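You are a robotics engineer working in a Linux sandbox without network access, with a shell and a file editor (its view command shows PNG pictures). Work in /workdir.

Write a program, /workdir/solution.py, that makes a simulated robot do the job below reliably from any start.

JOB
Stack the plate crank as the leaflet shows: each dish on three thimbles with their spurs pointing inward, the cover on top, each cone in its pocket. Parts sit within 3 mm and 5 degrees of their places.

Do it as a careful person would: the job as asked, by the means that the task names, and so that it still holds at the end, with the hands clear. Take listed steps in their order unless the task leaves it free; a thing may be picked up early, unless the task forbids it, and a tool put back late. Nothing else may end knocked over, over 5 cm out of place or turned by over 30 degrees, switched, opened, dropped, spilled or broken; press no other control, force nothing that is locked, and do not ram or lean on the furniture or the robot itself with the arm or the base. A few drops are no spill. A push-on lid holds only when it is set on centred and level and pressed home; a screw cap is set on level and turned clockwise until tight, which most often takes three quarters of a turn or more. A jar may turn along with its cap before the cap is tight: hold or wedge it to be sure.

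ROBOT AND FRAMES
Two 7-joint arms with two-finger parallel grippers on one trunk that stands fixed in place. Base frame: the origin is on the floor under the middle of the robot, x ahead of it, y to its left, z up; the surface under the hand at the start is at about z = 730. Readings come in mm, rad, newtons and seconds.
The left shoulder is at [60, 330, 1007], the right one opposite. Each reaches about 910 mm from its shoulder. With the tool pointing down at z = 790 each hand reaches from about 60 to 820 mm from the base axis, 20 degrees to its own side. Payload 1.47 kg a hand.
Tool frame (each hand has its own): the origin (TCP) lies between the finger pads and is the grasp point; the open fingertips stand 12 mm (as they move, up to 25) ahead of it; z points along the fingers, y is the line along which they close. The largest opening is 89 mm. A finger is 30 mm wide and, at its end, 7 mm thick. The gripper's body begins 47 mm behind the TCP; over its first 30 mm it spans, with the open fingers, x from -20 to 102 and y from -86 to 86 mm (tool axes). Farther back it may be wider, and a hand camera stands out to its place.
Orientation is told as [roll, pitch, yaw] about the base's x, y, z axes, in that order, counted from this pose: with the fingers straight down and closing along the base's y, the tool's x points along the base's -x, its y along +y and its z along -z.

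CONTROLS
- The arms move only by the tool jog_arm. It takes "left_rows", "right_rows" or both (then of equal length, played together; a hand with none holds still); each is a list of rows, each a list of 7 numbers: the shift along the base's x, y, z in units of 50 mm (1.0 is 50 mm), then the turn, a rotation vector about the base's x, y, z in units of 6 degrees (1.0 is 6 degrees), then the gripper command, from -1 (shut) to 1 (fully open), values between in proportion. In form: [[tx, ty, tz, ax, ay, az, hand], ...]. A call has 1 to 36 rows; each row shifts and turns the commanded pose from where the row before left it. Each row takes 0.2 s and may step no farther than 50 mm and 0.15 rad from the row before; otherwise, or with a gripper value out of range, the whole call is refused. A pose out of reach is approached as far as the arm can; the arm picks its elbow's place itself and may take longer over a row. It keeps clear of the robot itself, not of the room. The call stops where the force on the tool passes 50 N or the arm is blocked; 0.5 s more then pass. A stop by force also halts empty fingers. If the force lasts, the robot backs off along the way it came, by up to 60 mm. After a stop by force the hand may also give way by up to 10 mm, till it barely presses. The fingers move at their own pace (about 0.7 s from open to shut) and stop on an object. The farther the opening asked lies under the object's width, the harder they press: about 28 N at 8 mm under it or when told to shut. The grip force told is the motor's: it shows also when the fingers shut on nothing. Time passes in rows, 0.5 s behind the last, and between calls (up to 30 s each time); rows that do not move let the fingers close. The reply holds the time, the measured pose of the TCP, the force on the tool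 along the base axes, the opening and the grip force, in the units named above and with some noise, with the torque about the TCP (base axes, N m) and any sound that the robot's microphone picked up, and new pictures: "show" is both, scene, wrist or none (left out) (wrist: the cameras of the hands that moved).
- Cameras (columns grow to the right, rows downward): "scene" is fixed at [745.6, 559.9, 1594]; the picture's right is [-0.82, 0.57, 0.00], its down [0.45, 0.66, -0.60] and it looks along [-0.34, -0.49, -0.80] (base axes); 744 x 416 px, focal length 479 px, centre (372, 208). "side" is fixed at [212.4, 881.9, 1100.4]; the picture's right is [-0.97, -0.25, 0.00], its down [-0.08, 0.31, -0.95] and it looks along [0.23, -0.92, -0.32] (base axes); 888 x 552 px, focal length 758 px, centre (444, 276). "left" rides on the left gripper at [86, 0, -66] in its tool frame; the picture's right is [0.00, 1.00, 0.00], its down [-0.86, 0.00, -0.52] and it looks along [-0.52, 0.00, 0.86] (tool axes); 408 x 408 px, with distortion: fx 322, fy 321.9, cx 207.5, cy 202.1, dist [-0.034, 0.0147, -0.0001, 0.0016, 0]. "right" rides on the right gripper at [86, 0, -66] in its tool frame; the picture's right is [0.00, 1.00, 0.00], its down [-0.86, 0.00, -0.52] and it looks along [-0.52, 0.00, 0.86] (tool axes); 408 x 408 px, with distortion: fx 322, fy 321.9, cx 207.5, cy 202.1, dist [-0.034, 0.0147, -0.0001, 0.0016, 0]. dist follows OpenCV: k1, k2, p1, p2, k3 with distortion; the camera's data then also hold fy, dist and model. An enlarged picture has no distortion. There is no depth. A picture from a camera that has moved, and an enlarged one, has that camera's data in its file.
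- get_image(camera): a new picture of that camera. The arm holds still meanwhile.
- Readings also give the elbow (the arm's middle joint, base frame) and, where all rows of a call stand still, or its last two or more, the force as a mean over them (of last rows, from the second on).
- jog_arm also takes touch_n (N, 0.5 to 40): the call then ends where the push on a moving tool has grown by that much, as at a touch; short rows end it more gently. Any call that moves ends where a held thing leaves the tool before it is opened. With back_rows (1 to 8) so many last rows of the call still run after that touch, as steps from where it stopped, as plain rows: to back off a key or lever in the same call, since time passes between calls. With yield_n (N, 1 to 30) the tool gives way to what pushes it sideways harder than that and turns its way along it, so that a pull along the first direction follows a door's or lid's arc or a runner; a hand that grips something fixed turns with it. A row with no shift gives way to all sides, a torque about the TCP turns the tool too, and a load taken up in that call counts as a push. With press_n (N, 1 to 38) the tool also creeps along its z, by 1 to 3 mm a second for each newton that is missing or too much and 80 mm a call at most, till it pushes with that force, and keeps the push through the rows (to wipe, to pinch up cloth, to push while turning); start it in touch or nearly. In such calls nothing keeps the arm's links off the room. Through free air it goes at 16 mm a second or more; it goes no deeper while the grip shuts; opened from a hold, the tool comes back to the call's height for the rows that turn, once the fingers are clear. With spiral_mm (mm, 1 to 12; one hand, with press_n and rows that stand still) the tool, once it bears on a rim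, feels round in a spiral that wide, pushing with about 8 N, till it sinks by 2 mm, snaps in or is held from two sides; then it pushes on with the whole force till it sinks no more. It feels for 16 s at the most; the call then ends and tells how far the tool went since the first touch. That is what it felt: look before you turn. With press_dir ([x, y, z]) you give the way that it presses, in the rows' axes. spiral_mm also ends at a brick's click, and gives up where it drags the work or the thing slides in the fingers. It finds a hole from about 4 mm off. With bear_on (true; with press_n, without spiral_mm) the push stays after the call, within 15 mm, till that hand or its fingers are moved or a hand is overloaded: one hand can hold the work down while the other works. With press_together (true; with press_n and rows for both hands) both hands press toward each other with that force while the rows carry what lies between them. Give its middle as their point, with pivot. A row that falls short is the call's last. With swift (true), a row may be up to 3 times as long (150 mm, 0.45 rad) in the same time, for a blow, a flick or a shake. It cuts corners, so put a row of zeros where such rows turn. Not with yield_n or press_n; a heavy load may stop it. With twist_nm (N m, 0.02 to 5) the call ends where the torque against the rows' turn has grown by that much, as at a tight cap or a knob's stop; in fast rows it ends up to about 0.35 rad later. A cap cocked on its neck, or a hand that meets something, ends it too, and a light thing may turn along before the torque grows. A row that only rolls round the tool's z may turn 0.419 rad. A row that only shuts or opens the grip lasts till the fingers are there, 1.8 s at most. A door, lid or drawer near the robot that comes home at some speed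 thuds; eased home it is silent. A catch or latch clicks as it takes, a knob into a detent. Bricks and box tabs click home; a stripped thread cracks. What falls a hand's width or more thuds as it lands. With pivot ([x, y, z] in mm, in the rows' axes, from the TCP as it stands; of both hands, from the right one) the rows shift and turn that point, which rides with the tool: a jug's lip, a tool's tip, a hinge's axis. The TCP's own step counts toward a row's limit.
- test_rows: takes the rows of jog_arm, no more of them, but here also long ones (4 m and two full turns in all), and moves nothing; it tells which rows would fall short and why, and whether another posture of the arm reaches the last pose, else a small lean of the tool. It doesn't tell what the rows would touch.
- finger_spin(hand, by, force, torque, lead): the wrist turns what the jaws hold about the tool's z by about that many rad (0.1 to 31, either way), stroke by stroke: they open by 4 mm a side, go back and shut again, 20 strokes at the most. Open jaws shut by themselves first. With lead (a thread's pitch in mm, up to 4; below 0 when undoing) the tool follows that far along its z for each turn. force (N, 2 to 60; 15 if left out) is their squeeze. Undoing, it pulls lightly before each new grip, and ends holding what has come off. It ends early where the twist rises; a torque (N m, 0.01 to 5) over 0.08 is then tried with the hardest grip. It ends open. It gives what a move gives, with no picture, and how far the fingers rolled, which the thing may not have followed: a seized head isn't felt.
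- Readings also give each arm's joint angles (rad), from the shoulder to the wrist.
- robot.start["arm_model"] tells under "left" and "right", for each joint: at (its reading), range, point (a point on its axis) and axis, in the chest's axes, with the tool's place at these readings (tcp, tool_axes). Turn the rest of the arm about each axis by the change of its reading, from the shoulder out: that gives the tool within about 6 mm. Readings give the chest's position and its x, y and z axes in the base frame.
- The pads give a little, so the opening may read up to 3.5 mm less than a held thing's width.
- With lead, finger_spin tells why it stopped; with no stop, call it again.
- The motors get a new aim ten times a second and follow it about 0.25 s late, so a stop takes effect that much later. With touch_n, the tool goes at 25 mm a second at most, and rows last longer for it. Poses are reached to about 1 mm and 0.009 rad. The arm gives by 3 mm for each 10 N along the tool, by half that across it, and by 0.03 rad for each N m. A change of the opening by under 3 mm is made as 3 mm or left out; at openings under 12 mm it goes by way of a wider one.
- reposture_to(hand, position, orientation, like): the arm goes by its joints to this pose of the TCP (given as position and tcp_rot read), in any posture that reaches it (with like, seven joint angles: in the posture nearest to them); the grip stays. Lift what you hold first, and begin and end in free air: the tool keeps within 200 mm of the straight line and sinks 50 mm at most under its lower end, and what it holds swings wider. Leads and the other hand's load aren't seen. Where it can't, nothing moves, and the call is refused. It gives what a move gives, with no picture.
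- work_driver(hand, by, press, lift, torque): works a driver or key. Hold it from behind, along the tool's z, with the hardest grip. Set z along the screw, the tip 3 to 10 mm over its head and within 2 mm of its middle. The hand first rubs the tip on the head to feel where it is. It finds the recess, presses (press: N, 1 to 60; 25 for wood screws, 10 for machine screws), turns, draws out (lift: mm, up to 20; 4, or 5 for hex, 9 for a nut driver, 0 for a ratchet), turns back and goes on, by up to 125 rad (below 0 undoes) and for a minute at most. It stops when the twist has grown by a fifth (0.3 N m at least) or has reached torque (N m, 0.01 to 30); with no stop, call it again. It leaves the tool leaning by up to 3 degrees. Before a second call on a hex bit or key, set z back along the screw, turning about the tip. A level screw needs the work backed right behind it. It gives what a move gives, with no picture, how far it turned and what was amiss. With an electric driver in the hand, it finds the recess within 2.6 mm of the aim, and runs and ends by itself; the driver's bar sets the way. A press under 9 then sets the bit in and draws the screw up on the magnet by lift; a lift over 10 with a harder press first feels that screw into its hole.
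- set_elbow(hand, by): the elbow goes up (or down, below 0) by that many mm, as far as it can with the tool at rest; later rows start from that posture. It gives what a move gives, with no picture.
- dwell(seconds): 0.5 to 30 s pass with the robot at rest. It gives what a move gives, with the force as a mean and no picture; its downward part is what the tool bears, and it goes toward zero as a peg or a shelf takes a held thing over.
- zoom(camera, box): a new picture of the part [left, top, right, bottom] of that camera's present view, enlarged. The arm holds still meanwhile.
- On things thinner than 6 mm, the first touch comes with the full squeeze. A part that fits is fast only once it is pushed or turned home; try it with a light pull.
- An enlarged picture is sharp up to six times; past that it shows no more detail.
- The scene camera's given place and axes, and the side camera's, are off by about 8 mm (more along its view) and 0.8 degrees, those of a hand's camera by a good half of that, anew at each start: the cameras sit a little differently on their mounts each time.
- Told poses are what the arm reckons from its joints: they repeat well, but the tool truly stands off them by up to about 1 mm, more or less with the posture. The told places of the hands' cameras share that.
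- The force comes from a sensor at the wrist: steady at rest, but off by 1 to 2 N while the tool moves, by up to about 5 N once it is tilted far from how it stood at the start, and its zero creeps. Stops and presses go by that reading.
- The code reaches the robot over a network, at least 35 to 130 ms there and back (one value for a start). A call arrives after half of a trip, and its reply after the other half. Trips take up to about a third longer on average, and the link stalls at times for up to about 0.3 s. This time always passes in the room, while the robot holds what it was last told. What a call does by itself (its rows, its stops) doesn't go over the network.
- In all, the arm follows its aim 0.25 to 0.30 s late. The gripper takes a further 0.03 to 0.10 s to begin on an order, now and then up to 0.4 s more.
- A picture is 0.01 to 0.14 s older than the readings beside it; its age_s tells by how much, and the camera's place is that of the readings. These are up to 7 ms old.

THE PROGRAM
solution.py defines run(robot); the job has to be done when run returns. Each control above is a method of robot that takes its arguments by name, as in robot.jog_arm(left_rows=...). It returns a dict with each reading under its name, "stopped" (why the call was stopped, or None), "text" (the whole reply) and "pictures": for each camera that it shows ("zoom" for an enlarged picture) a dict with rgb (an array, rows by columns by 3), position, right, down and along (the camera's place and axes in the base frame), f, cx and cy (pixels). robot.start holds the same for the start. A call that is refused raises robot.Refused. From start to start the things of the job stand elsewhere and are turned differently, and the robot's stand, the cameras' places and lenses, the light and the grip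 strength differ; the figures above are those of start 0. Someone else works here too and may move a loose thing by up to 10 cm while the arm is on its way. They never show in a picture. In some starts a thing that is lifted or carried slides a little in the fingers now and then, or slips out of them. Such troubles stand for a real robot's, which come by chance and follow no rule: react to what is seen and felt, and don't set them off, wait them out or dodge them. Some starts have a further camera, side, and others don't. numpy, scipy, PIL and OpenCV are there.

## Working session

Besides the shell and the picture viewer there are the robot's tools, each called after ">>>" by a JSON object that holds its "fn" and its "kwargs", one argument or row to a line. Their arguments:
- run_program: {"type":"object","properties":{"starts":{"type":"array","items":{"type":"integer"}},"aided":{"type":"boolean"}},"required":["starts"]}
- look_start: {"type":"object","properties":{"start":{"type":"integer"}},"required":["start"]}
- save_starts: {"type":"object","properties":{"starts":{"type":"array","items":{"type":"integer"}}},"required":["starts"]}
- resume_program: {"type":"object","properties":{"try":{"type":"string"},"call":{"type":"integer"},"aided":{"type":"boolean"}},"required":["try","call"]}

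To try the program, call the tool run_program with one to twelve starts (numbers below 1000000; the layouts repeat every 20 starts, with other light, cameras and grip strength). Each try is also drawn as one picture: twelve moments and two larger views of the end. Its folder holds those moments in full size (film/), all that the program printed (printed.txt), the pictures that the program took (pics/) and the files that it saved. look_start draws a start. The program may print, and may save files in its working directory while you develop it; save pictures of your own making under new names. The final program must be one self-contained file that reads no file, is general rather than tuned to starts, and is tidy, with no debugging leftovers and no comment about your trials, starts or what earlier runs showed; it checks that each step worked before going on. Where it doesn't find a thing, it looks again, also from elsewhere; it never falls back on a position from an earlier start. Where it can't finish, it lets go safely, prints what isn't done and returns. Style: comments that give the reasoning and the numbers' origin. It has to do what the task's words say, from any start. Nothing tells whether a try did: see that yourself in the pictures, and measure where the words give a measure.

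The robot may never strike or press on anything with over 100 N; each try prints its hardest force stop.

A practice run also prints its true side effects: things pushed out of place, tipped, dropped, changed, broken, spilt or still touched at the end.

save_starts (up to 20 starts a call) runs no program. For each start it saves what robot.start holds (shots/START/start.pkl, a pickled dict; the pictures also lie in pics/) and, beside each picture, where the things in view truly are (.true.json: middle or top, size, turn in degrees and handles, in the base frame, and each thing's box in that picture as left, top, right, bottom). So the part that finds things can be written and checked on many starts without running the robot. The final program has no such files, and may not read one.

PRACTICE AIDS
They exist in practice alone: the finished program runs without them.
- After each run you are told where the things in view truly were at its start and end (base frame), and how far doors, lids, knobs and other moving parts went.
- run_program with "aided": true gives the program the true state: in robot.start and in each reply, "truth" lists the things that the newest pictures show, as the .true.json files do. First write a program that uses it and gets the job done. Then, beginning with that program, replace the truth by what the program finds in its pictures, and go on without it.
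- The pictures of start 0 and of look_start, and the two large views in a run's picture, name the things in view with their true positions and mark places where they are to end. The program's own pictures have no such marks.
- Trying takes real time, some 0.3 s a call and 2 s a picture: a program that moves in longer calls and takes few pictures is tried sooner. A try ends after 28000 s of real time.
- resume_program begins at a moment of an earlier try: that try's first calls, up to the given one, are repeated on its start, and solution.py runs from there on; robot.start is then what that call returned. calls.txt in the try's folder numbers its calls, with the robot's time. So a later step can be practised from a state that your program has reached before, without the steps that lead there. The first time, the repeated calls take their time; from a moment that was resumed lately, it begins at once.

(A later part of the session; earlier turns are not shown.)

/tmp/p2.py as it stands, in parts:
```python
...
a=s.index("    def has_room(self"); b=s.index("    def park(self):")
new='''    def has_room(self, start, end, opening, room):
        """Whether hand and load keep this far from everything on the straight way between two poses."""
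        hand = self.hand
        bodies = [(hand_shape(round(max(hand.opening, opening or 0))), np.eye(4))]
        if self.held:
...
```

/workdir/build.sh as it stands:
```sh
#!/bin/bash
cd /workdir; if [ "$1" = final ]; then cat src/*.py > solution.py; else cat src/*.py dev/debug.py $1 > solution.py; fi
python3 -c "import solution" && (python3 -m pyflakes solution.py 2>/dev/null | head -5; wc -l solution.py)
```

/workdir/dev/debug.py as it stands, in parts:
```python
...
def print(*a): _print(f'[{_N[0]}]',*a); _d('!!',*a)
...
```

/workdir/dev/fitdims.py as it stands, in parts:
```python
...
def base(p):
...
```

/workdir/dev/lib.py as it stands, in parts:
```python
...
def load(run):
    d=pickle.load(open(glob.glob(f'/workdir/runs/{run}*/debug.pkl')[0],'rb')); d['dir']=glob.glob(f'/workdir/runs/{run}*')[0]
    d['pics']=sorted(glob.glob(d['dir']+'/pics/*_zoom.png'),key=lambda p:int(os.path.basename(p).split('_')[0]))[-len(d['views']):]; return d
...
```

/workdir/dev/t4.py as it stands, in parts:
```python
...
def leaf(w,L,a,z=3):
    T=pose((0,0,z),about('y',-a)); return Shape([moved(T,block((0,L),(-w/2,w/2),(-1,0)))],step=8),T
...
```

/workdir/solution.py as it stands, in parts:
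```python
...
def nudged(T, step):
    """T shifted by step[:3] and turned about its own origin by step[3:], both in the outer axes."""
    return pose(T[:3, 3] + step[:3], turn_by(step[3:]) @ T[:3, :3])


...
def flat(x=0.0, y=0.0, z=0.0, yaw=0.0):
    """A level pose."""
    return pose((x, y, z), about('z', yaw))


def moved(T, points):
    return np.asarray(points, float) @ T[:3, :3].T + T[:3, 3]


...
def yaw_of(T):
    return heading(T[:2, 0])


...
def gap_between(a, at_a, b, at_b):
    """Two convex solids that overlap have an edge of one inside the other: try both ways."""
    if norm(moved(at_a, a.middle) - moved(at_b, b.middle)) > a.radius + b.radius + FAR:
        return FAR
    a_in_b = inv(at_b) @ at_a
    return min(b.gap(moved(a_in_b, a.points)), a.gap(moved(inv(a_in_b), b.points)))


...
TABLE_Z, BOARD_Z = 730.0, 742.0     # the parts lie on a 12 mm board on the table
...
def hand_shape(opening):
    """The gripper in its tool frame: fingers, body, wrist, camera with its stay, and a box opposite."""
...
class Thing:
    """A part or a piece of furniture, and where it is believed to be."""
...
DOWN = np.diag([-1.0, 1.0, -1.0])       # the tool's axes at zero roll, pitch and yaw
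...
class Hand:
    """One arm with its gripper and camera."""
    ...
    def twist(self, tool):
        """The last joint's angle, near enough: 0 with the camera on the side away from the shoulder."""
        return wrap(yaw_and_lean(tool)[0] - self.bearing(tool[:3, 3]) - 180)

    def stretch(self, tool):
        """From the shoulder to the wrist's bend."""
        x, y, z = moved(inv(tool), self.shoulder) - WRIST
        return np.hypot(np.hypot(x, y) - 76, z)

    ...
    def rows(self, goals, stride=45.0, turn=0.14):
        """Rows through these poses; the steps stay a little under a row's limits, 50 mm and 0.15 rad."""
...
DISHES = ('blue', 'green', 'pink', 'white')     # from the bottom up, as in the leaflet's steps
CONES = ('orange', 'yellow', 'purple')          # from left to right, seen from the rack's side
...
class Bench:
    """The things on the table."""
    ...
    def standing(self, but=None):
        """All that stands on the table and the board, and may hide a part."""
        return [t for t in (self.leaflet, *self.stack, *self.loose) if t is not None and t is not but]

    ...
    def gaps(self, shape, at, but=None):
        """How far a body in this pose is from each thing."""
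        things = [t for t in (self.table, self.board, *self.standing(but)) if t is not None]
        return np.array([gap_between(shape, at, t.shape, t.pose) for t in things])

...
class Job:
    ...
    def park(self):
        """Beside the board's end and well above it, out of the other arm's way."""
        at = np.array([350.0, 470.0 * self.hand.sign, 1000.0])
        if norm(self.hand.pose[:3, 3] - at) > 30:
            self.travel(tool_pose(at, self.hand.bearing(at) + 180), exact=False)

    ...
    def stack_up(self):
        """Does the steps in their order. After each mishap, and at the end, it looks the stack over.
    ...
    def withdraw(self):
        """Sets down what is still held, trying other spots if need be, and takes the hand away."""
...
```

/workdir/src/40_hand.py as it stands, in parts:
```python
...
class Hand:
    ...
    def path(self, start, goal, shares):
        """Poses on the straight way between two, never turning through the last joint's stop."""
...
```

```bash
cd /workdir && grep -n "stock" runs/048_start168/debug.txt | sed 's/thimble \[[^]]*\]\( t[0-9]*\)\?,\?//g' | cut -c1-330; awk -F'[][ ]' '$2>=515 && $2<=591' runs/048_start168/debug.txt | grep -v "measure_stack\|propped" | cut -c1-230 | head -60; python3 - <<'EOF'
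import pickle,numpy as np
np.set_printoptions(linewidth=200,suppress=True,precision=0)
d=pickle.load(open('runs/048_start155/debug.pkl','rb')); a=np.array(d['arms'],float)
r=a[:,15:]
idx=np.flatnonzero(r[:,6]<-80)
print(len(idx), a[idx[0],0], a[idx[-1],0])
for i in range(idx[0]-8, min(idx[0]+40,len(a))): print(int(a[i,0]), int(a[i,1]), r[i])
EOF
```

```text
18:[87 129s] stock 17s green dish [677. 144. 741.], pink dish [439. 155. 741.], blue dish [426. 309. 741.], white dish [564. 316. 742.], cover [712. 316. 742.], yellow cone [ 506. -389.  742.], orange cone [ 563. -356.  743.],            
399:[576 878s] stock 61s purple cone [ 740. -355.  748.] t87
414:[617 997s] stock 5s purple cone [ 654. -226.  750.] t90
419:[623 1007s] stock 0s purple cone [ 654. -226.  750.] t90
459:[695 1178s] stock 0s 
[515 800s]   feel False d(-0.4,0.2,0.3|-0.0,0.2,-0.2) [ 0.  -0.5  0.4] 20.9
[516 802s]   feel False d(-0.3,-0.1,-0.7|-0.0,0.2,-0.1) [ 0.  -0.5  0.6] 20.9
[517 804s]   fingers 31 31.6 [ 0.  -0.6  0.7]
[519 804s] plan yellow cone (499.4,-209.6,742.0) y-90.0 t0.0 right cost 6.5 to (565.0,-9.1,758.0) y2.7 t0.0 L8/8 w21 az16 lean-8 at[17.  2. 34.] tw -87/-13 2.0s
[523 814s]   sight v77 yellow cone q0.85 (499.1,-209.2,741.9) y-90.2 t0.1 d(-0.3,0.4,-0.1|0.1,0.0,-0.2) n18
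[525 819s]   feel False d(0.6,-0.4,0.6|0.0,0.1,-0.1) [-0.2 -0.5  0.7] 31.6
[526 820s]   fingers 0 21.2 [-0.2 -0.5  0.7]
[532 828s]   measure_held v78 yellow cone q0.78 (565.6,-9.0,803.4) y2.7 t0.3 d(0.3,-0.0,-0.9|-0.2,-0.1,-0.1) n1
[532 828s]   measure_held v78 yellow cone q0.78 (566.3,-8.7,804.1) y2.8 t0.5 d(1.0,-0.0,-1.7|-0.0,-0.8,-0.3) n27
[533 830s]   fingers 0 21.2 [-0.2 -0.4  0.4]
[534 832s]   feel False d(0.0,0.1,0.2|0.1,0.1,-0.1) [ 0.  -0.4  0.6] 21.2
[535 835s] STOP stopped in row 10 (right hand): the force on the tool changed by as much as was asked; the commanded pose now lies on the row's line, as far along as the tool got [([581.1, -5.7, 790.9], 21.2)]
[535 835s]   feel True d(-0.3,-0.0,2.7|0.1,0.1,-0.1) [ 0.2 -0.4  1. ] 21.2
[535 835s]   eased yellow cone d(-0.3,-0.0,0.2|0.1,0.1,-0.1)
[536 836s]   fingers 31 31.6 [ 0.  -0.2  0.7]
[538 837s]   misfit v79 yellow cone q0.76 (564.0,-8.9,757.2) y2.9 t0.3 d(-0.1,0.3,0.5|0.0,-0.3,0.0) n1
[576 878s] stock 61s purple cone [ 740. -355.  748.] t87
[582 915s] plan purple cone (739.8,-354.6,747.8) y65.2 t86.7 right cost 12.3 to (585.1,-159.7,750.1) y-150.0 t90.0 L6/0 w57.0 az-163 lean0 at[  6. -18.  28.] tw -112/15 0.3s
[583 915s] plan purple cone (585.1,-159.7,750.1) y-150.0 t90.0 right cost 7.7 to (599.3,-184.3,742.0) y-120.0 t0.0 L35/55 w9.5 az107 lean55 at[  7. -22.  45.] tw -73/-29 0.5s
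[590 930s]   sight v90 purple cone q0.76 (739.9,-349.6,736.3) y67.4 t64.2 d(0.2,5.0,-11.5|3.7,22.6,9.8) n25
[591 930s] plan purple cone (739.9,-349.6,736.3) y67.4 t64.2 right cost 10.9 to (599.3,-184.3,742.0) y0.0 t0.0 L29/35 w9.5 az-73 lean-35 at[  6. -20.  47.] tw -14/-86 0.4s
405 114.0 607.0
103 0 [ 451. -134.  839.  172. -378. 1278.  -47.   20.   75.  133.  -27.   45.  -43.]
105 0 [ 451. -134.  839.  173. -378. 1278.  -47.   20.   75.  133.  -27.   45.  -43.]
106 0 [ 452. -135.  810.  194. -380. 1268.  -40.   23.   67.  133.  -33.   42.  -39.]
107 0 [ 452. -134.  795.  205. -381. 1262.  -37.   25.   63.  133.  -36.   40.  -37.]
108 0 [ 452. -134.  795.  205. -380. 1262.  -37.   25.   63.  133.  -36.   40.  -37.]
109 0 [ 451. -135.  840.  171. -375. 1280.  -47.   19.   74.  133.  -26.   45.  -44.]
112 0 [ 451. -135.  864.  153. -370. 1287.  -54.   16.   82.  132.  -21.   48.  -47.]
113 1 [ 451. -134.  864.  144. -353. 1291.  -52.   12.   79.  132.  -16.   47.  -51.]
114 0 [ 433. -206.  865.  113. -411. 1288.  -88.   19.  107.  141.  -25.   48.  -67.]
115 1 [ 433. -206.  865.   85. -333. 1304. -141.    6.  160.  142.   -3.   44.  -83.]
116 0 [ 433. -206.  823.  109. -314. 1300. -139.    0.  157.  144.   -0.   36.  -86.]
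118 0 [ 433. -206.  816.  114. -310. 1299. -139.   -1.  157.  144.    1.   35.  -87.]
119 0 [ 433. -205.  779.  136. -281. 1291. -130.   -8.  150.  145.    9.   29.  -92.]
120 0 [ 433. -205.  779.  136. -281. 1291. -130.   -8.  150.  145.    9.   29.  -92.]
121 0 [ 433. -206.  804.  120. -299. 1297. -128.   -3.  147.  144.    3.   33.  -88.]
122 0 [ 433. -206.  865.   89. -342. 1303. -126.    7.  144.  141.   -6.   44.  -81.]
123 0 [ 539.  -84.  865.  171. -220. 1260. -125.  -23.  150.  109.   14.   53.  -87.]
124 0 [ 538.  -84.  840.  176. -212. 1254. -125.  -25.  150.  110.   16.   50.  -89.]
126 0 [ 538.  -84.  840.  176. -212. 1254. -125.  -25.  150.  110.   16.   50.  -89.]
127 0 [ 538.  -84.  810.  186. -204. 1245. -127.  -28.  152.  111.   18.   45.  -89.]
128 0 [ 539.  -84.  795.  191. -199. 1240. -127.  -29.  153.  112.   19.   43.  -90.]
129 0 [ 538.  -84.  795.  191. -199. 1240. -127.  -29.  153.  112.   19.   43.  -90.]
130 0 [ 539.  -84.  840.  175. -210. 1254. -125.  -25.  149.  110.   16.   49.  -88.]
133 0 [ 538.  -84.  865.  167. -217. 1261. -123.  -23.  147.  109.   15.   53.  -87.]
134 0 [ 443. -144.  865.  108. -306. 1300. -108.   -0.  134.  135.    0.   45.  -22.]
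135 0 [ 349. -206.  865.   32. -413. 1291. -127.   25.  149.  156.  -18.   47.   46.]
136 1 [ 348. -207.  865.   17. -383. 1297. -141.   23.  164.  157.   -9.   45.   40.]
137 0 [ 348. -206.  824.   51. -372. 1302. -133.   16.  155.  159.  -11.   37.   41.]
139 0 [ 349. -207.  815.   60. -371. 1302. -129.   15.  150.  159.  -13.   35.   44.]
140 0 [ 349. -207.  779.   89. -339. 1303. -126.    7.  147.  160.   -8.   25.   40.]
141 0 [ 349. -207.  779.   89. -339. 1303. -126.    7.  147.  161.   -9.   25.   41.]
142 0 [ 350. -207.  804.   69. -365. 1302. -127.   13.  147.  160.  -13.   32.   44.]
143 0 [ 349. -207.  865.   28. -406. 1293. -130.   25.  152.  156.  -16.   46.   47.]
144 0 [ 401. -120.  865.   92. -328. 1303. -117.    6.  148.  141.   -4.   44.   39.]
145 0 [ 452.  -33.  865.  127. -238. 1282. -112.  -13.  148.  121.    9.   48.   30.]
146 0 [ 453.  -34.  840.  133. -225. 1276. -112.  -16.  148.  122.   12.   45.   28.]
148 0 [ 452.  -34.  840.  133. -225. 1276. -112.  -16.  148.  122.   12.   45.   28.]
149 0 [ 451.  -34.  809.  139. -209. 1267. -112.  -20.  149.  123.   16.   41.   26.]
150 0 [ 451.  -33.  795.  143. -200. 1261. -113.  -22.  149.  123.   18.   39.   25.]
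151 0 [ 451.  -33.  795.  143. -200. 1261. -113.  -22.  149.  123.   18.   39.   25.]
152 0 [ 451.  -34.  840.  129. -222. 1275. -109.  -17.  145.  122.   14.   45.   28.]
155 0 [ 451.  -33.  865.  123. -233. 1281. -107.  -14.  143.  121.   11.   48.   29.]
156 0 [ 384.   90.  865.  114. -191. 1265. -102.  -21.  151.  110.   13.   52.  -18.]
157 0 [ 318.  215.  864.   97. -123. 1217.  -93.  -36.  150.   89.   21.   62.  -68.]
158 0 [ 318.  214.  821.   97. -110. 1205.  -93.  -39.  151.   91.   23.   57.  -70.]
160 0 [ 317.  214.  811.   92. -109. 1204.  -92.  -39.  151.   93.   23.   54.  -69.]
161 0 [ 318.  214.  774.   94.  -97. 1189.  -92.  -43.  151.   93.   25.   50.  -71.]
162 0 [ 318.  214.  774.   93.  -96. 1188.  -92.  -43.  151.   93.   25.   50.  -70.]
```

```bash
cd /workdir && python3 - <<'EOF'
import pickle,numpy as np,glob
np.set_printoptions(linewidth=200,suppress=True,precision=0)
d=pickle.load(open('runs/048_start155/debug.pkl','rb')); a=np.array(d['arms'],float)
r=a[:,15:]
idx=np.flatnonzero((r[:,6]<-165)|(abs(r[:,8])>168))
print(len(idx))
for i in idx[::3]: print(int(a[i,0]), int(a[i,1]), r[i])
for f in sorted(glob.glob('runs/04[3-8]*/debug.pkl')):
    d=pickle.load(open(f,'rb'))
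    if 'arms' not in d: continue
    a=np.array(d['arms'],float)
    print(f, 'flipL',int((abs(a[:,2+8])>120).sum()),'flipR',int((abs(a[:,15+8])>120).sum()))
s=pickle.load(open(sorted(glob.glob('shots/*/start.pkl'))[0],'rb'))
print(np.degrees(s['arm_model']['right']['range']))
EOF
grep -n "short\|!!" runs/048_start155/debug.txt | cut -c1-200; ls runs/048_start168/film | head -20
```

```text
12
332 1 [ 446. -428.  925.   52. -355. 1303. -167.   12.  154.  135.   -6.   56.  -66.]
400 1 [ 368. -442.  955.  -43. -374. 1283. -169.   31.  153.  144.  -15.   65.  128.]
500 1 [ 350. -470.  999.  -62. -367. 1276. -173.   34.  153.  139.  -15.   73.   15.]
563 1 [ 682. -167.  839.  281. -255. 1192. -159.  -41.  171.   79.    7.   60.   69.]
runs/043_start116/debug.pkl flipL 0 flipR 0
runs/043_start118/debug.pkl flipL 0 flipR 0
runs/043_start121/debug.pkl flipL 0 flipR 0
runs/043_start124/debug.pkl flipL 0 flipR 0
runs/043_start125/debug.pkl flipL 0 flipR 0
runs/043_start126/debug.pkl flipL 0 flipR 0
runs/043_start127/debug.pkl flipL 0 flipR 0
runs/043_start129/debug.pkl flipL 0 flipR 0
runs/043_start130/debug.pkl flipL 0 flipR 0
runs/043_start131/debug.pkl flipL 0 flipR 0
runs/043_start132/debug.pkl flipL 0 flipR 0
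runs/043_start133/debug.pkl flipL 0 flipR 0
runs/045_start149/debug.pkl flipL 0 flipR 0
runs/046_start149/debug.pkl flipL 0 flipR 0
runs/047_start149/debug.pkl flipL 0 flipR 0
runs/048_start150/debug.pkl flipL 0 flipR 0
runs/048_start151/debug.pkl flipL 0 flipR 0
runs/048_start152/debug.pkl flipL 0 flipR 0
runs/048_start153/debug.pkl flipL 0 flipR 0
runs/048_start154/debug.pkl flipL 0 flipR 0
runs/048_start155/debug.pkl flipL 0 flipR 394
runs/048_start156/debug.pkl flipL 0 flipR 0
runs/048_start158/debug.pkl flipL 0 flipR 0
runs/048_start166/debug.pkl flipL 0 flipR 0
runs/048_start167/debug.pkl flipL 0 flipR 0
runs/048_start168/debug.pkl flipL 0 flipR 0
runs/048_start169/debug.pkl flipL 0 flipR 0
[[-175.  175.]
 [-116.  118.]
 [-175.  175.]
 [  -3.  181.]
 [-175.  175.]
 [ -95.  178.]
 [-175.  175.]]
155:[233 350s] !! Trying again: the thimble isn't where it was seen.
438:[601 940s] !! The crank is stacked.
00_0s.png
01_40s.png
02_76s.png
03_127s.png
04_199s.png
05_277s.png
06_381s.png
07_530s.png
08_689s.png
09_862s.png
10_1031s.png
11_1191s.png
```

>>> {"fn": "look_start", "kwargs": {
  "start": 168
}}

```text
time_s: 0.0
left_position: [401.6, 230.2, 1031.6]
left_tcp_rot: [0.002, 0.0, 0.002]
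left_wrist_force: [0.0, 0.0, 0.0]
left_torque: [0.0, 0.0, 0.0]
left_opening: 88.7
left_finger_force: 0.0
left_joint angles: [1.421, -0.721, -0.846, 2.227, -0.522, 1.461, -2.356]
left_elbow: [73.9, 501.0, 1249.9]
right_position: [383.1, -78.6, 1062.8]
right_tcp_rot: [0.0, 0.002, 0.002]
right_wrist_force: [0.0, 0.0, 0.0]
right_torque: [0.0, 0.0, 0.0]
right_opening: 88.7
right_finger_force: 0.1
right_joint angles: [0.759, -0.237, -0.086, 2.012, -0.019, 1.365, -2.464]
right_elbow: [50.1, -345.9, 1304.1]
chest position: [0.1, -0.1, 1006.9]
chest axes: [[1.0, 0.0, 0.0], [0.0, 1.0, 0.0], [0.0, 0.0, 1.0]]
pictures: runs/049_start168/pics/000_scene.png, runs/049_start168/pics/000_right.png, runs/049_start168/pics/000_left.png, runs/049_start168/pics/000_side.png
```

View /workdir/runs/049_start168/pics/000_scene.png

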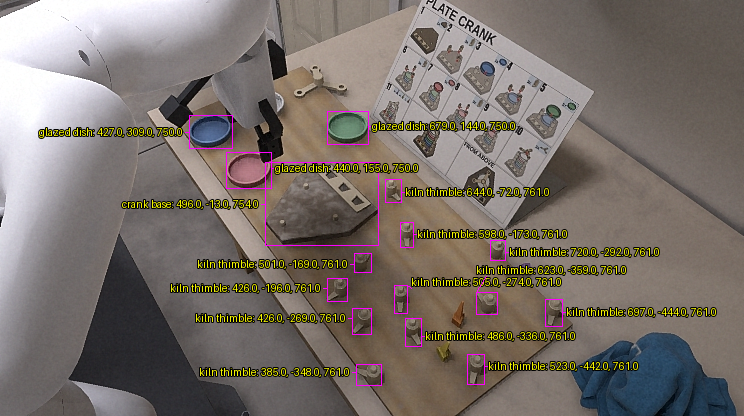

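```bash
cd /workdir && python3 - <<'EOF'
import cv2,numpy as np
im=cv2.imread('runs/048_start168/pics/000_scene.png') if __import__('os').path.exists('runs/048_start168/pics/000_scene.png') else None
print(None if im is None else im.shape)
import glob
fs=sorted(glob.glob('runs/048_start168/pics/*_zoom.png'), key=lambda f:int(f.split('/')[-1].split('_')[0]))
T=[cv2.resize(cv2.imread(f),(600,600),interpolation=cv2.INTER_AREA) for f in fs[:6]]
cv2.imwrite('pics/b.png',np.vstack([np.hstack(T[:3]),np.hstack(T[3:])]))
EOF
for f in runs/*_start{8,28,48,68,88,108,148}/debug.txt; do [ -f $f ] && echo $f $(grep -m1 stock $f | grep -o "purple cone \[[^]]*\]\( t[0-9]*\)\?"); done
```

```text
(416, 744, 3)
runs/025_start8/debug.txt
runs/029_start8/debug.txt
runs/025_start28/debug.txt
runs/024_start48/debug.txt
runs/026_start68/debug.txt
runs/026_start88/debug.txt
```

View /workdir/pics/b.png

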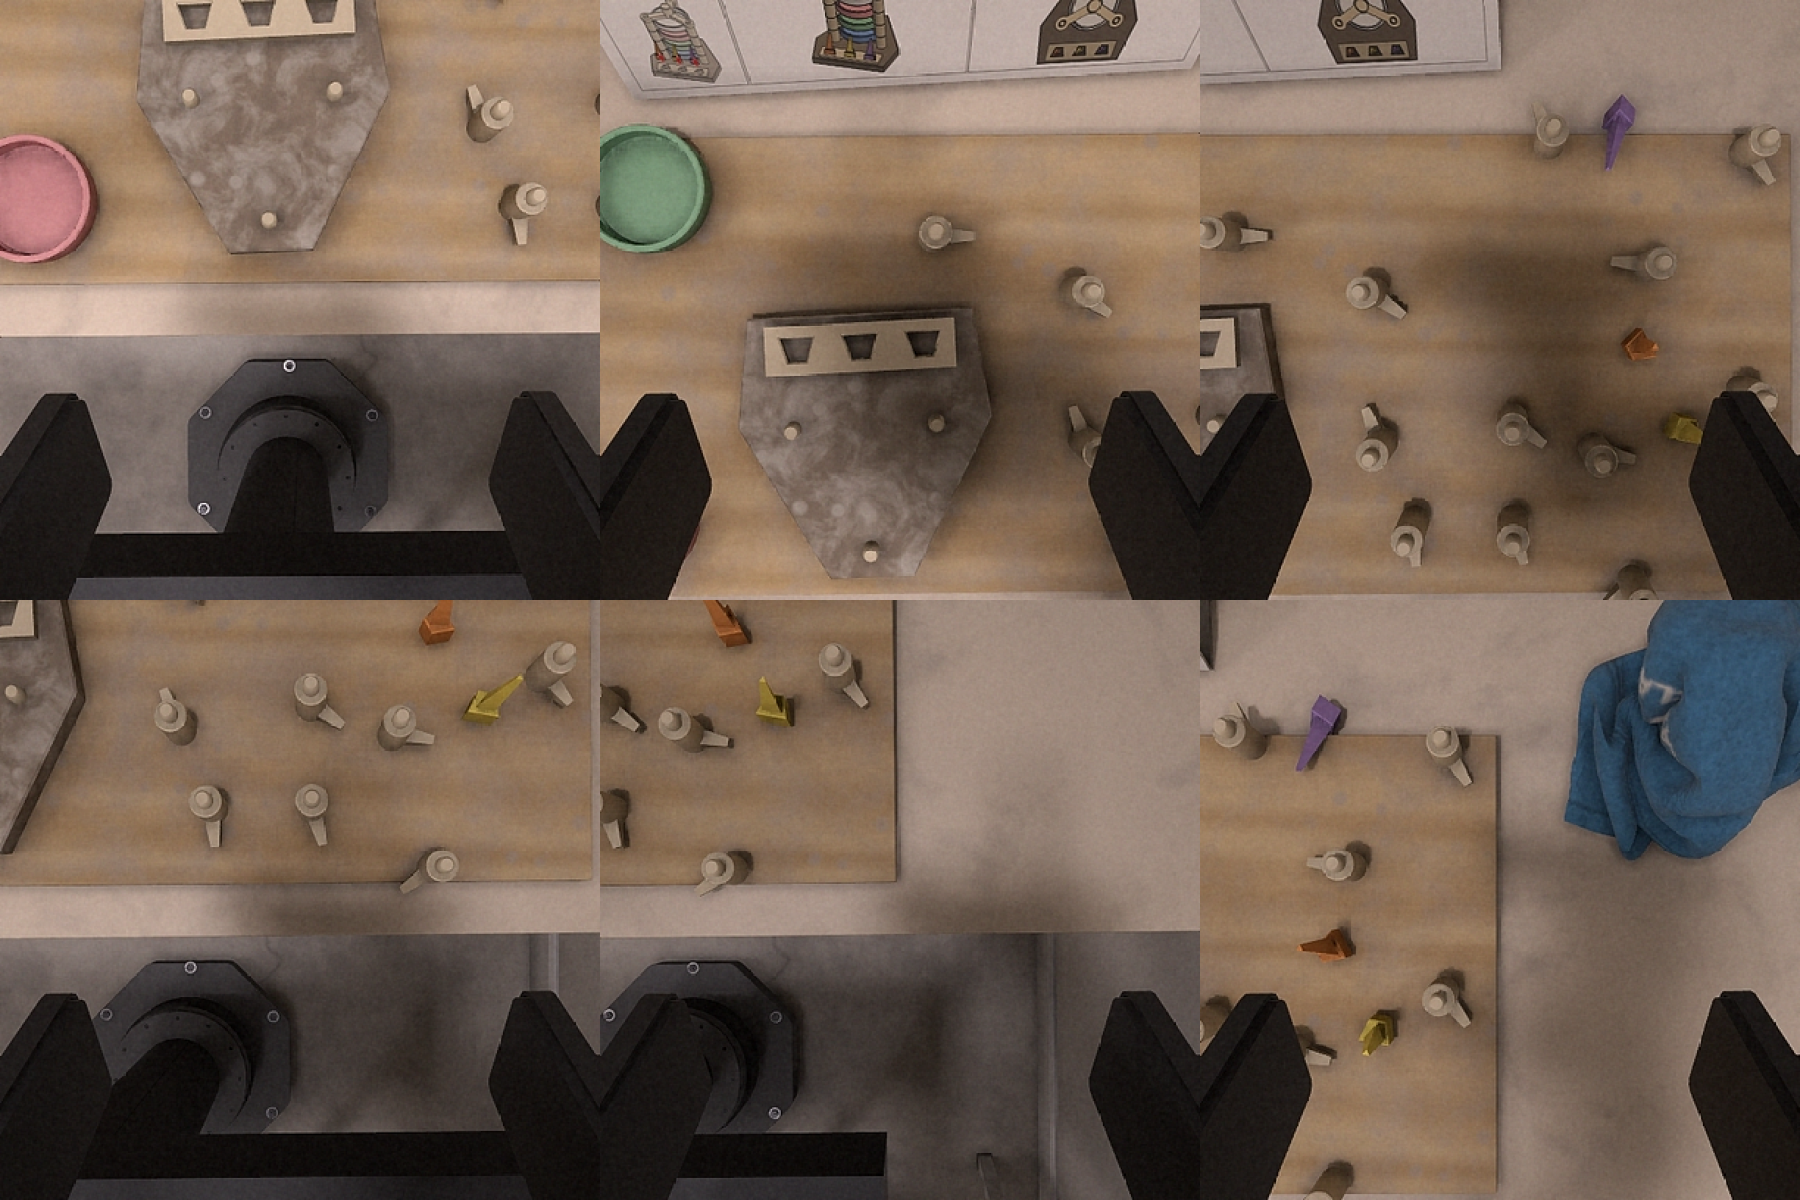

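```bash
cd /workdir && cat dev/stress.py; nproc; cat dev/ease.py | head -60
```

```text
# ======== development only: a review after every step, with parts forgotten; nothing is acted on ========
import copy
_ds=Job.do_step
def _do(job,w):
    r=_ds(job,w); b=job.bench
    if w not in b.stacked: return r
    keep=dict(b.stacked),b.loose,list(b.mirages),[t.pose for t in b.stack]
    b.loose=[copy.copy(t) for t in b.loose]
    for kind in ('thimble','dish','cone'):
        far=[t for t in b.loose if t.kind==kind and np.abs(t.pose[:2,3]-b.base.middle[:2]).max()>230]
        if far: b.loose.remove(far[0])
    before=[t.at(t.pose) for t in b.loose]
    try: job.review()
    except Trouble as e: print('STRESS trouble',e)
    new=[t for t in b.loose if not any(o.kind==t.kind and alike(o.pose,t.pose,doubt(4,4,10,400 if t.kind in('dish','cover') else 20)) for o in before)]
    gone=[t for t in before if not any(o.kind==t.kind and apart(o.pose,t.pose)<5 for o in b.loose)]
    if new or gone: print('STRESS',len(keep[0]),'new',[f'{t} {_ps(t.pose)}' for t in new],'gone',[f'{t} {_ps(t.pose)}' for t in gone])
    b.stacked,b.loose,b.mirages=keep[:3]
    return r
Job.do_step=_do
2
import sys,re
for r in sys.argv[1:]:
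    print(r); line=''
    for l in open(r+'/debug.txt'):
        l=re.sub(r'^\[[^]]*\] *','',l.strip())
        if l.startswith('OFFSET'): line=l[7:]
        elif l.startswith('feel'): first=re.search(r'd\(([^|]*)',l).group(1).split(',')[2]; pr=[]
        elif l.startswith('press'): g=re.findall(r'\[([^]]*)\]',l); pr.append('z'+g[1].split()[2][-4:]+' F'+','.join(g[2].split()))
        elif l.startswith('eased'):
            if pr: print('  ',line or l.split(' d(')[0],f'first {float(first)-2.5:.1f}',' | '.join(pr),re.search(r'd\([^|]*',l).group(0))
            else: print('  ',line,'straight in') if line else None
            line=''
        elif l.startswith('!!'): print('  ',l)
```

```bash
cd /workdir && ./build.sh final && cat > dev/dry.py <<'EOF'
"""Kinematic dry run with perfect perception on random layouts: planning, travel and clearances."""
import sys,glob,pickle,time,numpy as np
sys.path.insert(0,'/workdir')
import solution as S
from solution import *
start=pickle.load(open(sorted(glob.glob('/workdir/shots/*/start.pkl'))[0],'rb'))
boards=[]
for f in glob.glob('/workdir/runs/04[38]*/debug.pkl'):
    t=pickle.load(open(f,'rb'))['things']; boards.append((t[0][2],[x[2] for x in t if x[0]=='leaflet']))
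class V: pass
def look(self,*a,**k):
    v=V(); v.tool=self.pose; return v
S.Hand.look=look; S.best_fit=lambda *a,**k:0.8; S.fit=lambda *a,**k:(0.8,500); S.rightly_coloured=lambda *a:True
S.Bench.take_stock=lambda *a,**k:None; S.Job.gripping=lambda s:True
class R:
    class Refused(Exception): pass
    def __init__(s): s.start=start; s.state=dict(start); s.n=0; s.low={}; s.short=0
    def poses(s,side,rows):
        h=getattr(s.job,side); p=h.pose
        for r in rows:
            for _ in range(3):
                p=nudged(p,np.r_[np.multiply(r[:3],50),np.radians(r[3:6])*6]/3); yield p
    def test_rows(s,**k):
        (name,rows),=k.items(); side=name[:-5]; h=getattr(s.job,side)
        return {f'{side} hand would fall short':any(not 131<h.stretch(p)<649 for p in list(s.poses(side,rows))[2::3])}
    def set_elbow(s,**k): return dict(s.state,stopped=None)
    def jog_arm(s,**k):
        name=[n for n in k if n.endswith('_rows')][0]; rows=k[name]; side=name[:-5]; job=s.job; h=getattr(job,side); s.n+=1
        names=[]; f=sys._getframe()
        while f: names.append(f.f_code.co_name); f=f.f_back
        for r in rows: assert norm(r[:3])<=1 and np.radians(norm(r[3:6])*6)<=.15
        o=max(rows[-1][6]*44.8+44.2, job.width if job.held or rows[-1][6]<-.95 else 0)
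        for p in s.poses(side,rows):
            if not 131<h.stretch(p)<649: s.short=max(s.short,h.stretch(p)-649,131-h.stretch(p)); s.shortwho=[n for n in names if n in vars(Job)][:3]
            if 'travel' in names:
                g=job.bench.gaps(hand_shape(round(o)),p).min()
                if job.held: g=min(g,job.bench.gaps(job.held.shape,p@job.held.pose).min())
                who=names[names.index('travel')+1]
                s.low[who]=min(s.low.get(who,99),round(g,1))
        s.state[side+'_position']=p[:3,3]; s.state[side+'_tcp_rot']=Rotation.from_matrix(p[:3,:3]@DOWN).as_euler('xyz')
        s.state[side+'_opening']=o; s.state[side+'_joint angles']=[0]*6+[np.radians(h.twist(p)*h.sign)]
        return dict(s.state,stopped=None)
def layout(job,rng):
    b=job.bench; board,leaf=boards[rng.integers(len(boards))]
    b.board=Thing('board',board); b.leaflet=Thing('leaflet',leaf[0]) if leaf else None
    def place(kind,xs,ys,room,colour=None):
        while True:
            x,y,_=moved(board,(rng.uniform(*xs),rng.uniform(*ys),0))
            t=Thing(kind,flat(x,y,BOARD_Z,rng.uniform(0,360)),colour)
            if all(gap_between(t.shape,t.pose,o.shape,o.pose)>room for o in b.standing()): return t
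            room-=0.01
    b.base=place('base',(-90,40),(-150,110),0)
    for c in DISHES: b.loose.append(place('dish',(-145,145),(60,400),20,c))
    b.loose.append(place('cover',(-130,130),(60,400),15))
    for k in range(12): b.loose.append(place('thimble',(-160,160),(-425,-20),18))
    for c in CONES: b.loose.append(place('cone',(-160,160),(-425,-150),18,c))
for seed in range(int(sys.argv[1]),int(sys.argv[2])):
    r=R(); job=r.job=Job(r); layout(job,np.random.default_rng(seed)); t=time.time(); out=[]
    S.print=lambda *a:out.append(' '.join(map(str,a)))
    job.hand=job.right; job.park(); job.hand=job.left; r.low={}
    try: job.stack_up(); res='ok'
    except Stuck as e: res=f'STUCK {e} {[str(s) for s in job.to_do]}'
    job.withdraw(); p=job.bench.base.pose
    print(seed,res,f'base {p[0,3]:.0f},{p[1,3]:.0f} y{yaw_of(p):.0f} calls {r.n} {time.time()-t:.0f}s',r.low,f'short {r.short:.0f} {r.shortwho}' if r.short else '',dict(collections.Counter(out)),flush=True)
EOF
export OMP_NUM_THREADS=1 OPENBLAS_NUM_THREADS=1; (timeout 550 python3 dev/dry.py 0 40 > /tmp/dry0.txt 2>&1 & timeout 550 python3 dev/dry.py 100 140 > /tmp/dry1.txt 2>&1; wait); cat /tmp/dry0.txt /tmp/dry1.txt | sed 's/np.float64//g' | cut -c1-330
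```

```text
1920 solution.py
0 ok base 343,-179 y6 calls 379 39s {'sight': (4.7), 'aim': (10.7), 'park': (11.9), 'set_down': (12.2), 'look_down': (9.9)}  {}
1 ok base 433,-247 y-18 calls 343 11s {'park': (25.0), 'sight': (4.9), 'aim': (10.7), 'look_down': (9.9)}  {}
2 ok base 350,22 y33 calls 381 12s {'sight': (4.9), 'aim': (10.7), 'park': (8.8), 'look_down': (9.9)}  {}
3 ok base 442,-27 y-150 calls 410 71s {'sight': (4.9), 'aim': (10.7), 'park': (8.8), 'set_down': (23.1), 'look_down': (9.9)}  {}
4 ok base 386,124 y29 calls 382 13s {'sight': (4.9), 'aim': (10.7), 'park': (8.8), 'look_down': (5.0)}  {}
5 ok base 516,-101 y103 calls 381 37s {'park': (25.0), 'sight': (4.9), 'aim': (9.2), 'set_down': (25.0), 'look_down': (9.9)}  {}
6 ok base 405,-88 y135 calls 359 14s {'park': (25.0), 'sight': (4.9), 'aim': (10.7), 'look_down': (9.9)}  {}
7 ok base 436,72 y81 calls 377 25s {'sight': (4.9), 'aim': (10.7), 'park': (8.8), 'look_down': (9.9)}  {}
8 ok base 447,-47 y-76 calls 356 20s {'sight': (4.7), 'aim': (10.7), 'park': (25.0), 'look_down': (9.9)}  {}
9 ok base 398,-27 y-80 calls 357 13s {'sight': (4.7), 'aim': (10.7), 'park': (8.8), 'look_down': (9.9)}  {}
10 ok base 337,-19 y54 calls 358 14s {'sight': (4.9), 'aim': (10.7), 'park': (25.0), 'look_down': (9.9)}  {}
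11 ok base 524,-78 y10 calls 377 11s {'park': (25.0), 'sight': (4.9), 'aim': (10.7), 'look_down': (9.9)}  {}
12 ok base 534,-184 y65 calls 354 15s {'sight': (4.9), 'aim': (10.7), 'park': (25.0), 'look_down': (9.9)}  {}
13 ok base 570,26 y94 calls 401 52s {'sight': (4.5), 'aim': (10.7), 'park': (10.3), 'set_down': (19.4), 'look_down': (9.9)}  {}
14 ok base 506,-52 y-50 calls 378 14s {'sight': (4.7), 'aim': (10.7), 'park': (25.0), 'look_down': (9.9)}  {}
15 ok base 425,-40 y16 calls 338 13s {'sight': (4.7), 'aim': (9.2), 'park': (25.0), 'look_down': (9.9)}  {}
16 ok base 366,-111 y125 calls 387 92s {'sight': (4.9), 'aim': (10.7), 'park': (25.0), 'set_down': (25.0), 'look_down': (9.9)}  {}
17 ok base 340,15 y133 calls 359 13s {'sight': (4.9), 'aim': (9.2), 'park': (25.0), 'look_down': (9.9)}  {}
18 ok base 552,-111 y30 calls 376 13s {'sight': (4.7), 'aim': (10.7), 'park': (25.0), 'look_down': (9.9)}  {}
19 ok base 531,-162 y22 calls 358 12s {'park': (25.0), 'sight': (4.9), 'aim': (10.3), 'look_down': (9.2)}  {}
100 ok base 388,-160 y15 calls 350 12s {'sight': (4.9), 'aim': (9.2), 'park': (25.0), 'look_down': (9.9)}  {}
101 ok base 407,-30 y-147 calls 406 63s {'park': (8.8), 'sight': (4.9), 'aim': (10.7), 'set_down': (25.0), 'look_down': (9.9)}  {}
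102 ok base 437,30 y107 calls 385 13s {'sight': (4.9), 'aim': (9.2), 'park': (8.5), 'look_down': (9.9)}  {}
103 ok base 339,-237 y-50 calls 336 13s {'park': (25.0), 'sight': (4.7), 'aim': (10.7), 'look_down': (9.9)}  {}
104 ok base 501,-179 y45 calls 361 41s {'park': (25.0), 'sight': (4.4), 'aim': (10.7), 'set_down': (12.1), 'look_down': (9.9)}  {}
105 ok base 490,-210 y-178 calls 383 199s {'park': (8.5), 'sight': (4.9), 'aim': (9.2), 'set_down': (15.2), 'look_down': (9.9)}  {}
106 ok base 315,-253 y167 calls 389 135s {'park': (8.8), 'sight': (4.5), 'aim': (4.9), 'set_down': (19.6), 'look_down': (8.7)}  {}
107 ok base 421,-163 y-95 calls 339 14s {'park': (25.0), 'sight': (4.7), 'aim': (10.7), 'look_down': (9.9)}  {}
108 ok base 543,-104 y126 calls 374 45s {'park': (25.0), 'sight': (4.9), 'aim': (10.7), 'set_down': (25.0), 'look_down': (9.9)}  {}
```

```bash
cd /workdir && export OMP_NUM_THREADS=1 OPENBLAS_NUM_THREADS=1; (timeout 1500 python3 dev/dry.py 20 100 > /tmp/dry0.txt 2>&1 & timeout 1500 python3 dev/dry.py 109 200 > /tmp/dry1.txt 2>&1; wait); cat /tmp/dry0.txt /tmp/dry1.txt | sed 's/np.float64//g' | cut -c1-330
```

```text
Still running in the background as job /tmp/bash_jobs.1000/bdbe87ccf975 (pid 13852).
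```

```bash
cat /tmp/dry0.txt /tmp/dry1.txt | sed 's/np.float64//g' | cut -c1-330
```

```text
20 ok base 519,-153 y-172 calls 409 255s {'park': (8.5), 'sight': (4.5), 'aim': (9.2), 'set_down': (18.5), 'look_down': (9.9)}  {}
21 ok base 439,-49 y32 calls 376 13s {'park': (8.8), 'sight': (4.9), 'aim': (10.7), 'look_down': (9.9)}  {}
22 ok base 336,-212 y-125 calls 404 68s {'park': (10.3), 'sight': (4.5), 'aim': (10.7), 'set_down': (25.0), 'look_down': (9.9)}  {}
23 ok base 544,-101 y41 calls 361 12s {'park': (25.0), 'sight': (4.9), 'aim': (10.7), 'look_down': (9.9)}  {}
24 ok base 513,14 y-178 calls 396 40s {'park': (8.5), 'sight': (4.7), 'aim': (9.2), 'set_down': (25.0), 'look_down': (9.9)}  {}
25 ok base 310,-79 y132 calls 350 11s {'sight': (4.9), 'aim': (10.7), 'park': (25.0), 'look_down': (9.9)}  {}
26 ok base 338,-172 y-103 calls 346 12s {'sight': (4.7), 'aim': (10.7), 'park': (9.4), 'look_down': (9.9)}  {}
27 ok base 502,-103 y116 calls 371 12s {'sight': (4.9), 'aim': (10.3), 'park': (25.0), 'look_down': (9.6)}  {}
28 ok base 427,8 y12 calls 361 14s {'sight': (4.9), 'aim': (10.7), 'park': (8.8), 'look_down': (9.9)}  {}
29 ok base 385,6 y95 calls 379 14s {'sight': (4.9), 'aim': (9.2), 'park': (10.3), 'look_down': (9.9)}  {}
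30 ok base 416,-270 y-147 calls 350 40s {'park': (25.0), 'sight': (4.7), 'aim': (10.7), 'set_down': (25.0), 'look_down': (9.9)}  {}
31 ok base 319,-110 y170 calls 351 11s {'sight': (4.9), 'aim': (10.7), 'park': (25.0), 'look_down': (9.9)}  {}
32 ok base 533,-86 y116 calls 373 13s {'park': (25.0), 'sight': (4.9), 'aim': (10.7), 'look_down': (9.9)}  {}
33 ok base 533,52 y92 calls 444 100s {'sight': (4.5), 'aim': (10.7), 'park': (8.8), 'set_down': (25.0), 'look_down': (9.9)}  {}
34 ok base 575,-173 y-126 calls 353 14s {'park': (25.0), 'sight': (4.7), 'aim': (10.7), 'look_down': (9.9)}  {}
35 ok base 417,-51 y-19 calls 353 14s {'sight': (4.7), 'aim': (10.7), 'park': (25.0), 'look_down': (9.9)}  {}
36 ok base 512,97 y145 calls 379 14s {'sight': (4.6), 'aim': (10.7), 'park': (25.0), 'look_down': (9.9)}  {}
37 ok base 548,-216 y-107 calls 349 14s {'park': (25.0), 'sight': (4.7), 'aim': (10.7), 'look_down': (9.9)}  {}
38 ok base 391,-106 y-132 calls 378 51s {'park': (7.8), 'sight': (4.5), 'aim': (10.7), 'set_down': (25.0), 'look_down': (9.9)}  {}
39 ok base 532,-198 y110 calls 356 12s {'park': (25.0), 'sight': (4.6), 'aim': (9.2), 'look_down': (9.9)}  {}
40 ok base 400,-40 y21 calls 356 11s {'sight': (4.7), 'aim': (10.7), 'park': (25.0), 'look_down': (9.9)}  {}
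41 ok base 409,-158 y-62 calls 341 12s {'park': (25.0), 'sight': (4.7), 'aim': (10.7), 'look_down': (9.9)}  {}
42 ok base 415,-71 y-109 calls 342 12s {'park': (25.0), 'sight': (4.7), 'aim': (10.7), 'look_down': (9.9)}  {}
43 ok base 316,-130 y-58 calls 370 12s {'sight': (4.6), 'aim': (10.7), 'park': (25.0), 'look_down': (9.9)}  {}
44 ok base 445,-130 y-11 calls 357 12s {'sight': (4.7), 'aim': (10.7), 'park': (25.0), 'look_down': (9.9)}  {}
45 ok base 388,70 y-68 calls 360 13s {'park': (25.0), 'sight': (4.7), 'aim': (10.7), 'look_down': (9.9)}  {}
46 ok base 320,-65 y-136 calls 363 50s {'park': (10.3), 'sight': (4.7), 'aim': (10.7), 'set_down': (25.0), 'look_down': (9.9)}  {}
47 ok base 457,-172 y37 calls 340 15s {'park': (25.0), 'sight': (4.9), 'aim': (10.7), 'look_down': (9.9)}  {}
48 ok base 538,-101 y-110 calls 360 13s {'park': (25.0), 'sight': (4.7), 'aim': (10.7), 'look_down': (9.9)}  {}
49 ok base 538,-134 y-135 calls 366 14s {'park': (25.0), 'sight': (4.7), 'aim': (10.7), 'look_down': (9.9)}  {}
50 ok base 418,-92 y-10 calls 365 21s {'sight': (4.9), 'aim': (10.7), 'park': (8.8), 'look_down': (9.9)}  {}
51 ok base 501,-69 y80 calls 367 15s {'sight': (4.9), 'aim': (10.7), 'park': (25.0), 'look_down': (9.9)}  {}
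52 ok base 534,-99 y2 calls 371 13s {'sight': (4.9), 'aim': (9.2), 'park': (25.0), 'look_down': (9.9)}  {}
53 ok base 404,-149 y-24 calls 359 36s {'park': (25.0), 'sight': (4.7), 'aim': (10.7), 'set_down': (23.3), 'look_down': (9.9)}  {}
54 ok base 428,-213 y-152 calls 381 109s {'park': (10.2), 'sight': (4.5), 'aim': (10.7), 'set_down': (25.0), 'look_down': (9.9)}  {}
55 ok base 574,-176 y83 calls 354 14s {'park': (25.0), 'sight': (4.9), 'aim': (10.7), 'look_down': (9.9)}  {}
56 ok base 313,-29 y-99 calls 367 44s {'sight': (4.5), 'aim': (10.7), 'park': (25.0), 'set_down': (25.0), 'look_down': (9.9)}  {}
57 ok base 522,-17 y123 calls 402 34s {'sight': (4.9), 'aim': (10.7), 'park': (25.0), 'set_down': (25.0), 'look_down': (9.9)}  {}
109 ok base 419,-90 y119 calls 373 48s {'park': (25.0), 'sight': (4.5), 'aim': (10.7), 'set_down': (25.0), 'look_down': (9.9)}  {}
110 ok base 477,-48 y-179 calls 367 13s {'park': (8.5), 'sight': (4.7), 'aim': (9.2), 'look_down': (9.9)}  {}
111 ok base 332,-153 y-123 calls 374 37s {'sight': (4.6), 'aim': (10.7), 'park': (7.8), 'set_down': (25.0), 'look_down': (9.9)}  {}
112 ok base 421,-77 y6 calls 362 13s {'park': (25.0), 'sight': (4.7), 'aim': (10.7), 'look_down': (9.9)}  {}
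113 ok base 381,-197 y-140 calls 357 13s {'park': (25.0), 'sight': (4.7), 'aim': (10.0), 'look_down': (9.9)}  {}
114 ok base 479,-123 y-107 calls 363 14s {'park': (25.0), 'sight': (4.7), 'aim': (6.4), 'look_down': (9.4)}  {}
115 ok base 390,-49 y-64 calls 354 12s {'park': (25.0), 'sight': (4.7), 'aim': (10.7), 'look_down': (9.9)}  {}
116 ok base 472,-44 y-18 calls 360 12s {'sight': (4.7), 'aim': (10.7), 'park': (25.0), 'look_down': (9.9)}  {}
117 ok base 480,-78 y130 calls 380 13s {'park': (25.0), 'sight': (4.9), 'aim': (10.7), 'look_down': (9.9)}  {}
118 ok base 582,-63 y78 calls 396 37s {'park': (25.0), 'sight': (4.9), 'aim': (10.7), 'set_down': (22.1), 'look_down': (9.9)}  {}
119 ok base 456,29 y52 calls 366 12s {'sight': (4.9), 'aim': (10.7), 'park': (25.0), 'look_down': (9.9)}  {}
120 ok base 368,-169 y-125 calls 355 44s {'park': (25.0), 'sight': (4.7), 'aim': (10.7), 'set_down': (24.4), 'look_down': (9.9)}  {}
121 ok base 400,-21 y-151 calls 370 13s {'sight': (4.9), 'aim': (9.1), 'park': (8.5), 'look_down': (9.9)}  {}
122 ok base 332,-91 y75 calls 350 19s {'sight': (4.9), 'aim': (10.7), 'park': (25.0), 'look_down': (9.9)}  {}
123 ok base 468,-78 y66 calls 378 16s {'sight': (4.9), 'aim': (9.2), 'park': (8.5), 'look_down': (9.9)}  {}
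124 ok base 561,68 y-91 calls 385 13s {'sight': (4.7), 'aim': (10.7), 'park': (25.0), 'look_down': (9.9)}  {}
125 ok base 425,-83 y65 calls 354 14s {'sight': (4.9), 'aim': (10.7), 'park': (25.0), 'look_down': (9.9)}  {}
126 ok base 483,-217 y-8 calls 362 45s {'park': (25.0), 'sight': (4.9), 'aim': (10.7), 'set_down': (20.4), 'look_down': (9.9)}  {}
127 ok base 338,-58 y-32 calls 348 15s {'sight': (4.7), 'aim': (10.7), 'park': (25.0), 'look_down': (9.9)}  {}
128 ok base 380,-17 y145 calls 359 15s {'sight': (4.9), 'aim': (10.7), 'park': (25.0), 'look_down': (9.9)}  {}
129 ok base 340,-51 y-39 calls 353 13s {'sight': (4.6), 'aim': (9.2), 'park': (25.0), 'look_down': (9.6)}  {}
130 ok base 329,-50 y147 calls 351 14s {'sight': (4.9), 'aim': (9.2), 'park': (25.0), 'look_down': (9.9)}  {}
131 ok base 388,-146 y54 calls 364 45s {'sight': (4.9), 'aim': (9.2), 'park': (25.0), 'set_down': (25.0), 'look_down': (8.7)}  {}
132 ok base 415,3 y-42 calls 364 12s {'park': (25.0), 'sight': (4.7), 'aim': (10.7), 'look_down': (9.9)}  {}
133 ok base 377,-42 y-153 calls 402 82s {'sight': (4.5), 'aim': (10.7), 'park': (8.8), 'set_down': (25.0), 'look_down': (9.9)}  {}
134 ok base 376,-93 y-79 calls 354 15s {'sight': (4.7), 'aim': (10.7), 'park': (25.0), 'look_down': (9.9)}  {}
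135 ok base 346,-50 y-5 calls 351 12s {'sight': (4.7), 'aim': (10.7), 'park': (25.0), 'look_down': (9.9)}  {}
136 ok base 471,-205 y134 calls 384 36s {'park': (25.0), 'sight': (4.5), 'aim': (10.7), 'set_down': (25.0), 'look_down': (9.9)}  {}
137 ok base 345,-173 y-135 calls 371 50s {'park': (8.5), 'sight': (4.9), 'aim': (9.2), 'set_down': (25.0), 'look_down': (9.9)}  {}
138 ok base 413,-45 y-22 calls 361 39s {'park': (25.0), 'sight': (4.7), 'aim': (10.7), 'set_down': (23.6), 'look_down': (9.9)}  {}
139 ok base 436,-147 y27 calls 342 11s {'sight': (4.7), 'aim': (10.7), 'park': (25.0), 'look_down': (9.9)}  {}
140 ok base 393,-7 y80 calls 386 44s {'sight': (4.5), 'aim': (10.7), 'park': (25.0), 'set_down': (25.0), 'look_down': (9.9)}  {}
141 ok base 590,-134 y65 calls 370 54s {'park': (25.0), 'sight': (4.9), 'aim': (10.7), 'set_down': (11.2), 'look_down': (9.9)}  {}
142 ok base 475,34 y-14 calls 368 11s {'sight': (4.6), 'aim': (10.7), 'park': (25.0), 'look_down': (9.9)}  {}
143 ok base 446,2 y-124 calls 369 13s {'sight': (4.7), 'aim': (10.7), 'park': (8.8), 'look_down': (9.9)}  {}
144 ok base 368,-156 y33 calls 365 33s {'sight': (4.7), 'aim': (10.7), 'park': (25.0), 'set_down': (25.0), 'look_down': (9.9)}  {}
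145 ok base 345,91 y75 calls 365 13s {'sight': (4.9), 'aim': (10.7), 'park': (8.8), 'look_down': (9.9)}  {}
146 ok base 508,-74 y122 calls 394 53s {'park': (25.0), 'sight': (4.9), 'aim': (9.2), 'set_down': (16.6), 'look_down': (9.9)}  {}
147 ok base 563,-71 y-162 calls 408 152s {'park': (8.5), 'sight': (4.5), 'aim': (9.2), 'set_down': (23.6), 'look_down': (8.7)}  {}
148 ok base 430,-102 y-119 calls 367 13s {'park': (25.0), 'sight': (4.7), 'aim': (10.7), 'look_down': (9.9)}  {}
149 ok base 394,-176 y-94 calls 347 14s {'park': (25.0), 'sight': (4.7), 'aim': (10.7), 'look_down': (9.9)}  {}
150 ok base 431,69 y120 calls 360 13s {'sight': (4.9), 'aim': (10.7), 'park': (10.3), 'look_down': (9.9)}  {}
151 ok base 366,55 y-112 calls 365 14s {'sight': (4.7), 'aim': (10.7), 'park': (25.0), 'look_down': (9.9)}  {}
```

```bash
kill -- -$(cat /tmp/bash_jobs.1000/bdbe87ccf975/pid) 2>/dev/null; pkill -f dev/dry.py; cd /workdir && grep -vc " ok " /tmp/dry0.txt /tmp/dry1.txt; ./build.sh final && awk 'length>120' solution.py; grep -n -i "truth\|debug\|pickle\|open(\|trial\|start [0-9]\|earlier" solution.py; cp solution.py /tmp/solution_final3.py
```

```text
/tmp/dry0.txt:0
/tmp/dry1.txt:0
1920 solution.py
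437:        """Worked out anew each time, so that a later calibration corrects earlier views too."""
532:# Trial steps that fill a box in six dimensions; the first is no step at all.
565:            trials = best + (SCATTER * box * scale) @ frame.T
566:            best = trials[np.argmax(sum(e.support(s @ trials.T, reach * scale / 4) for e, s in zip(edges, slopes)))]
```

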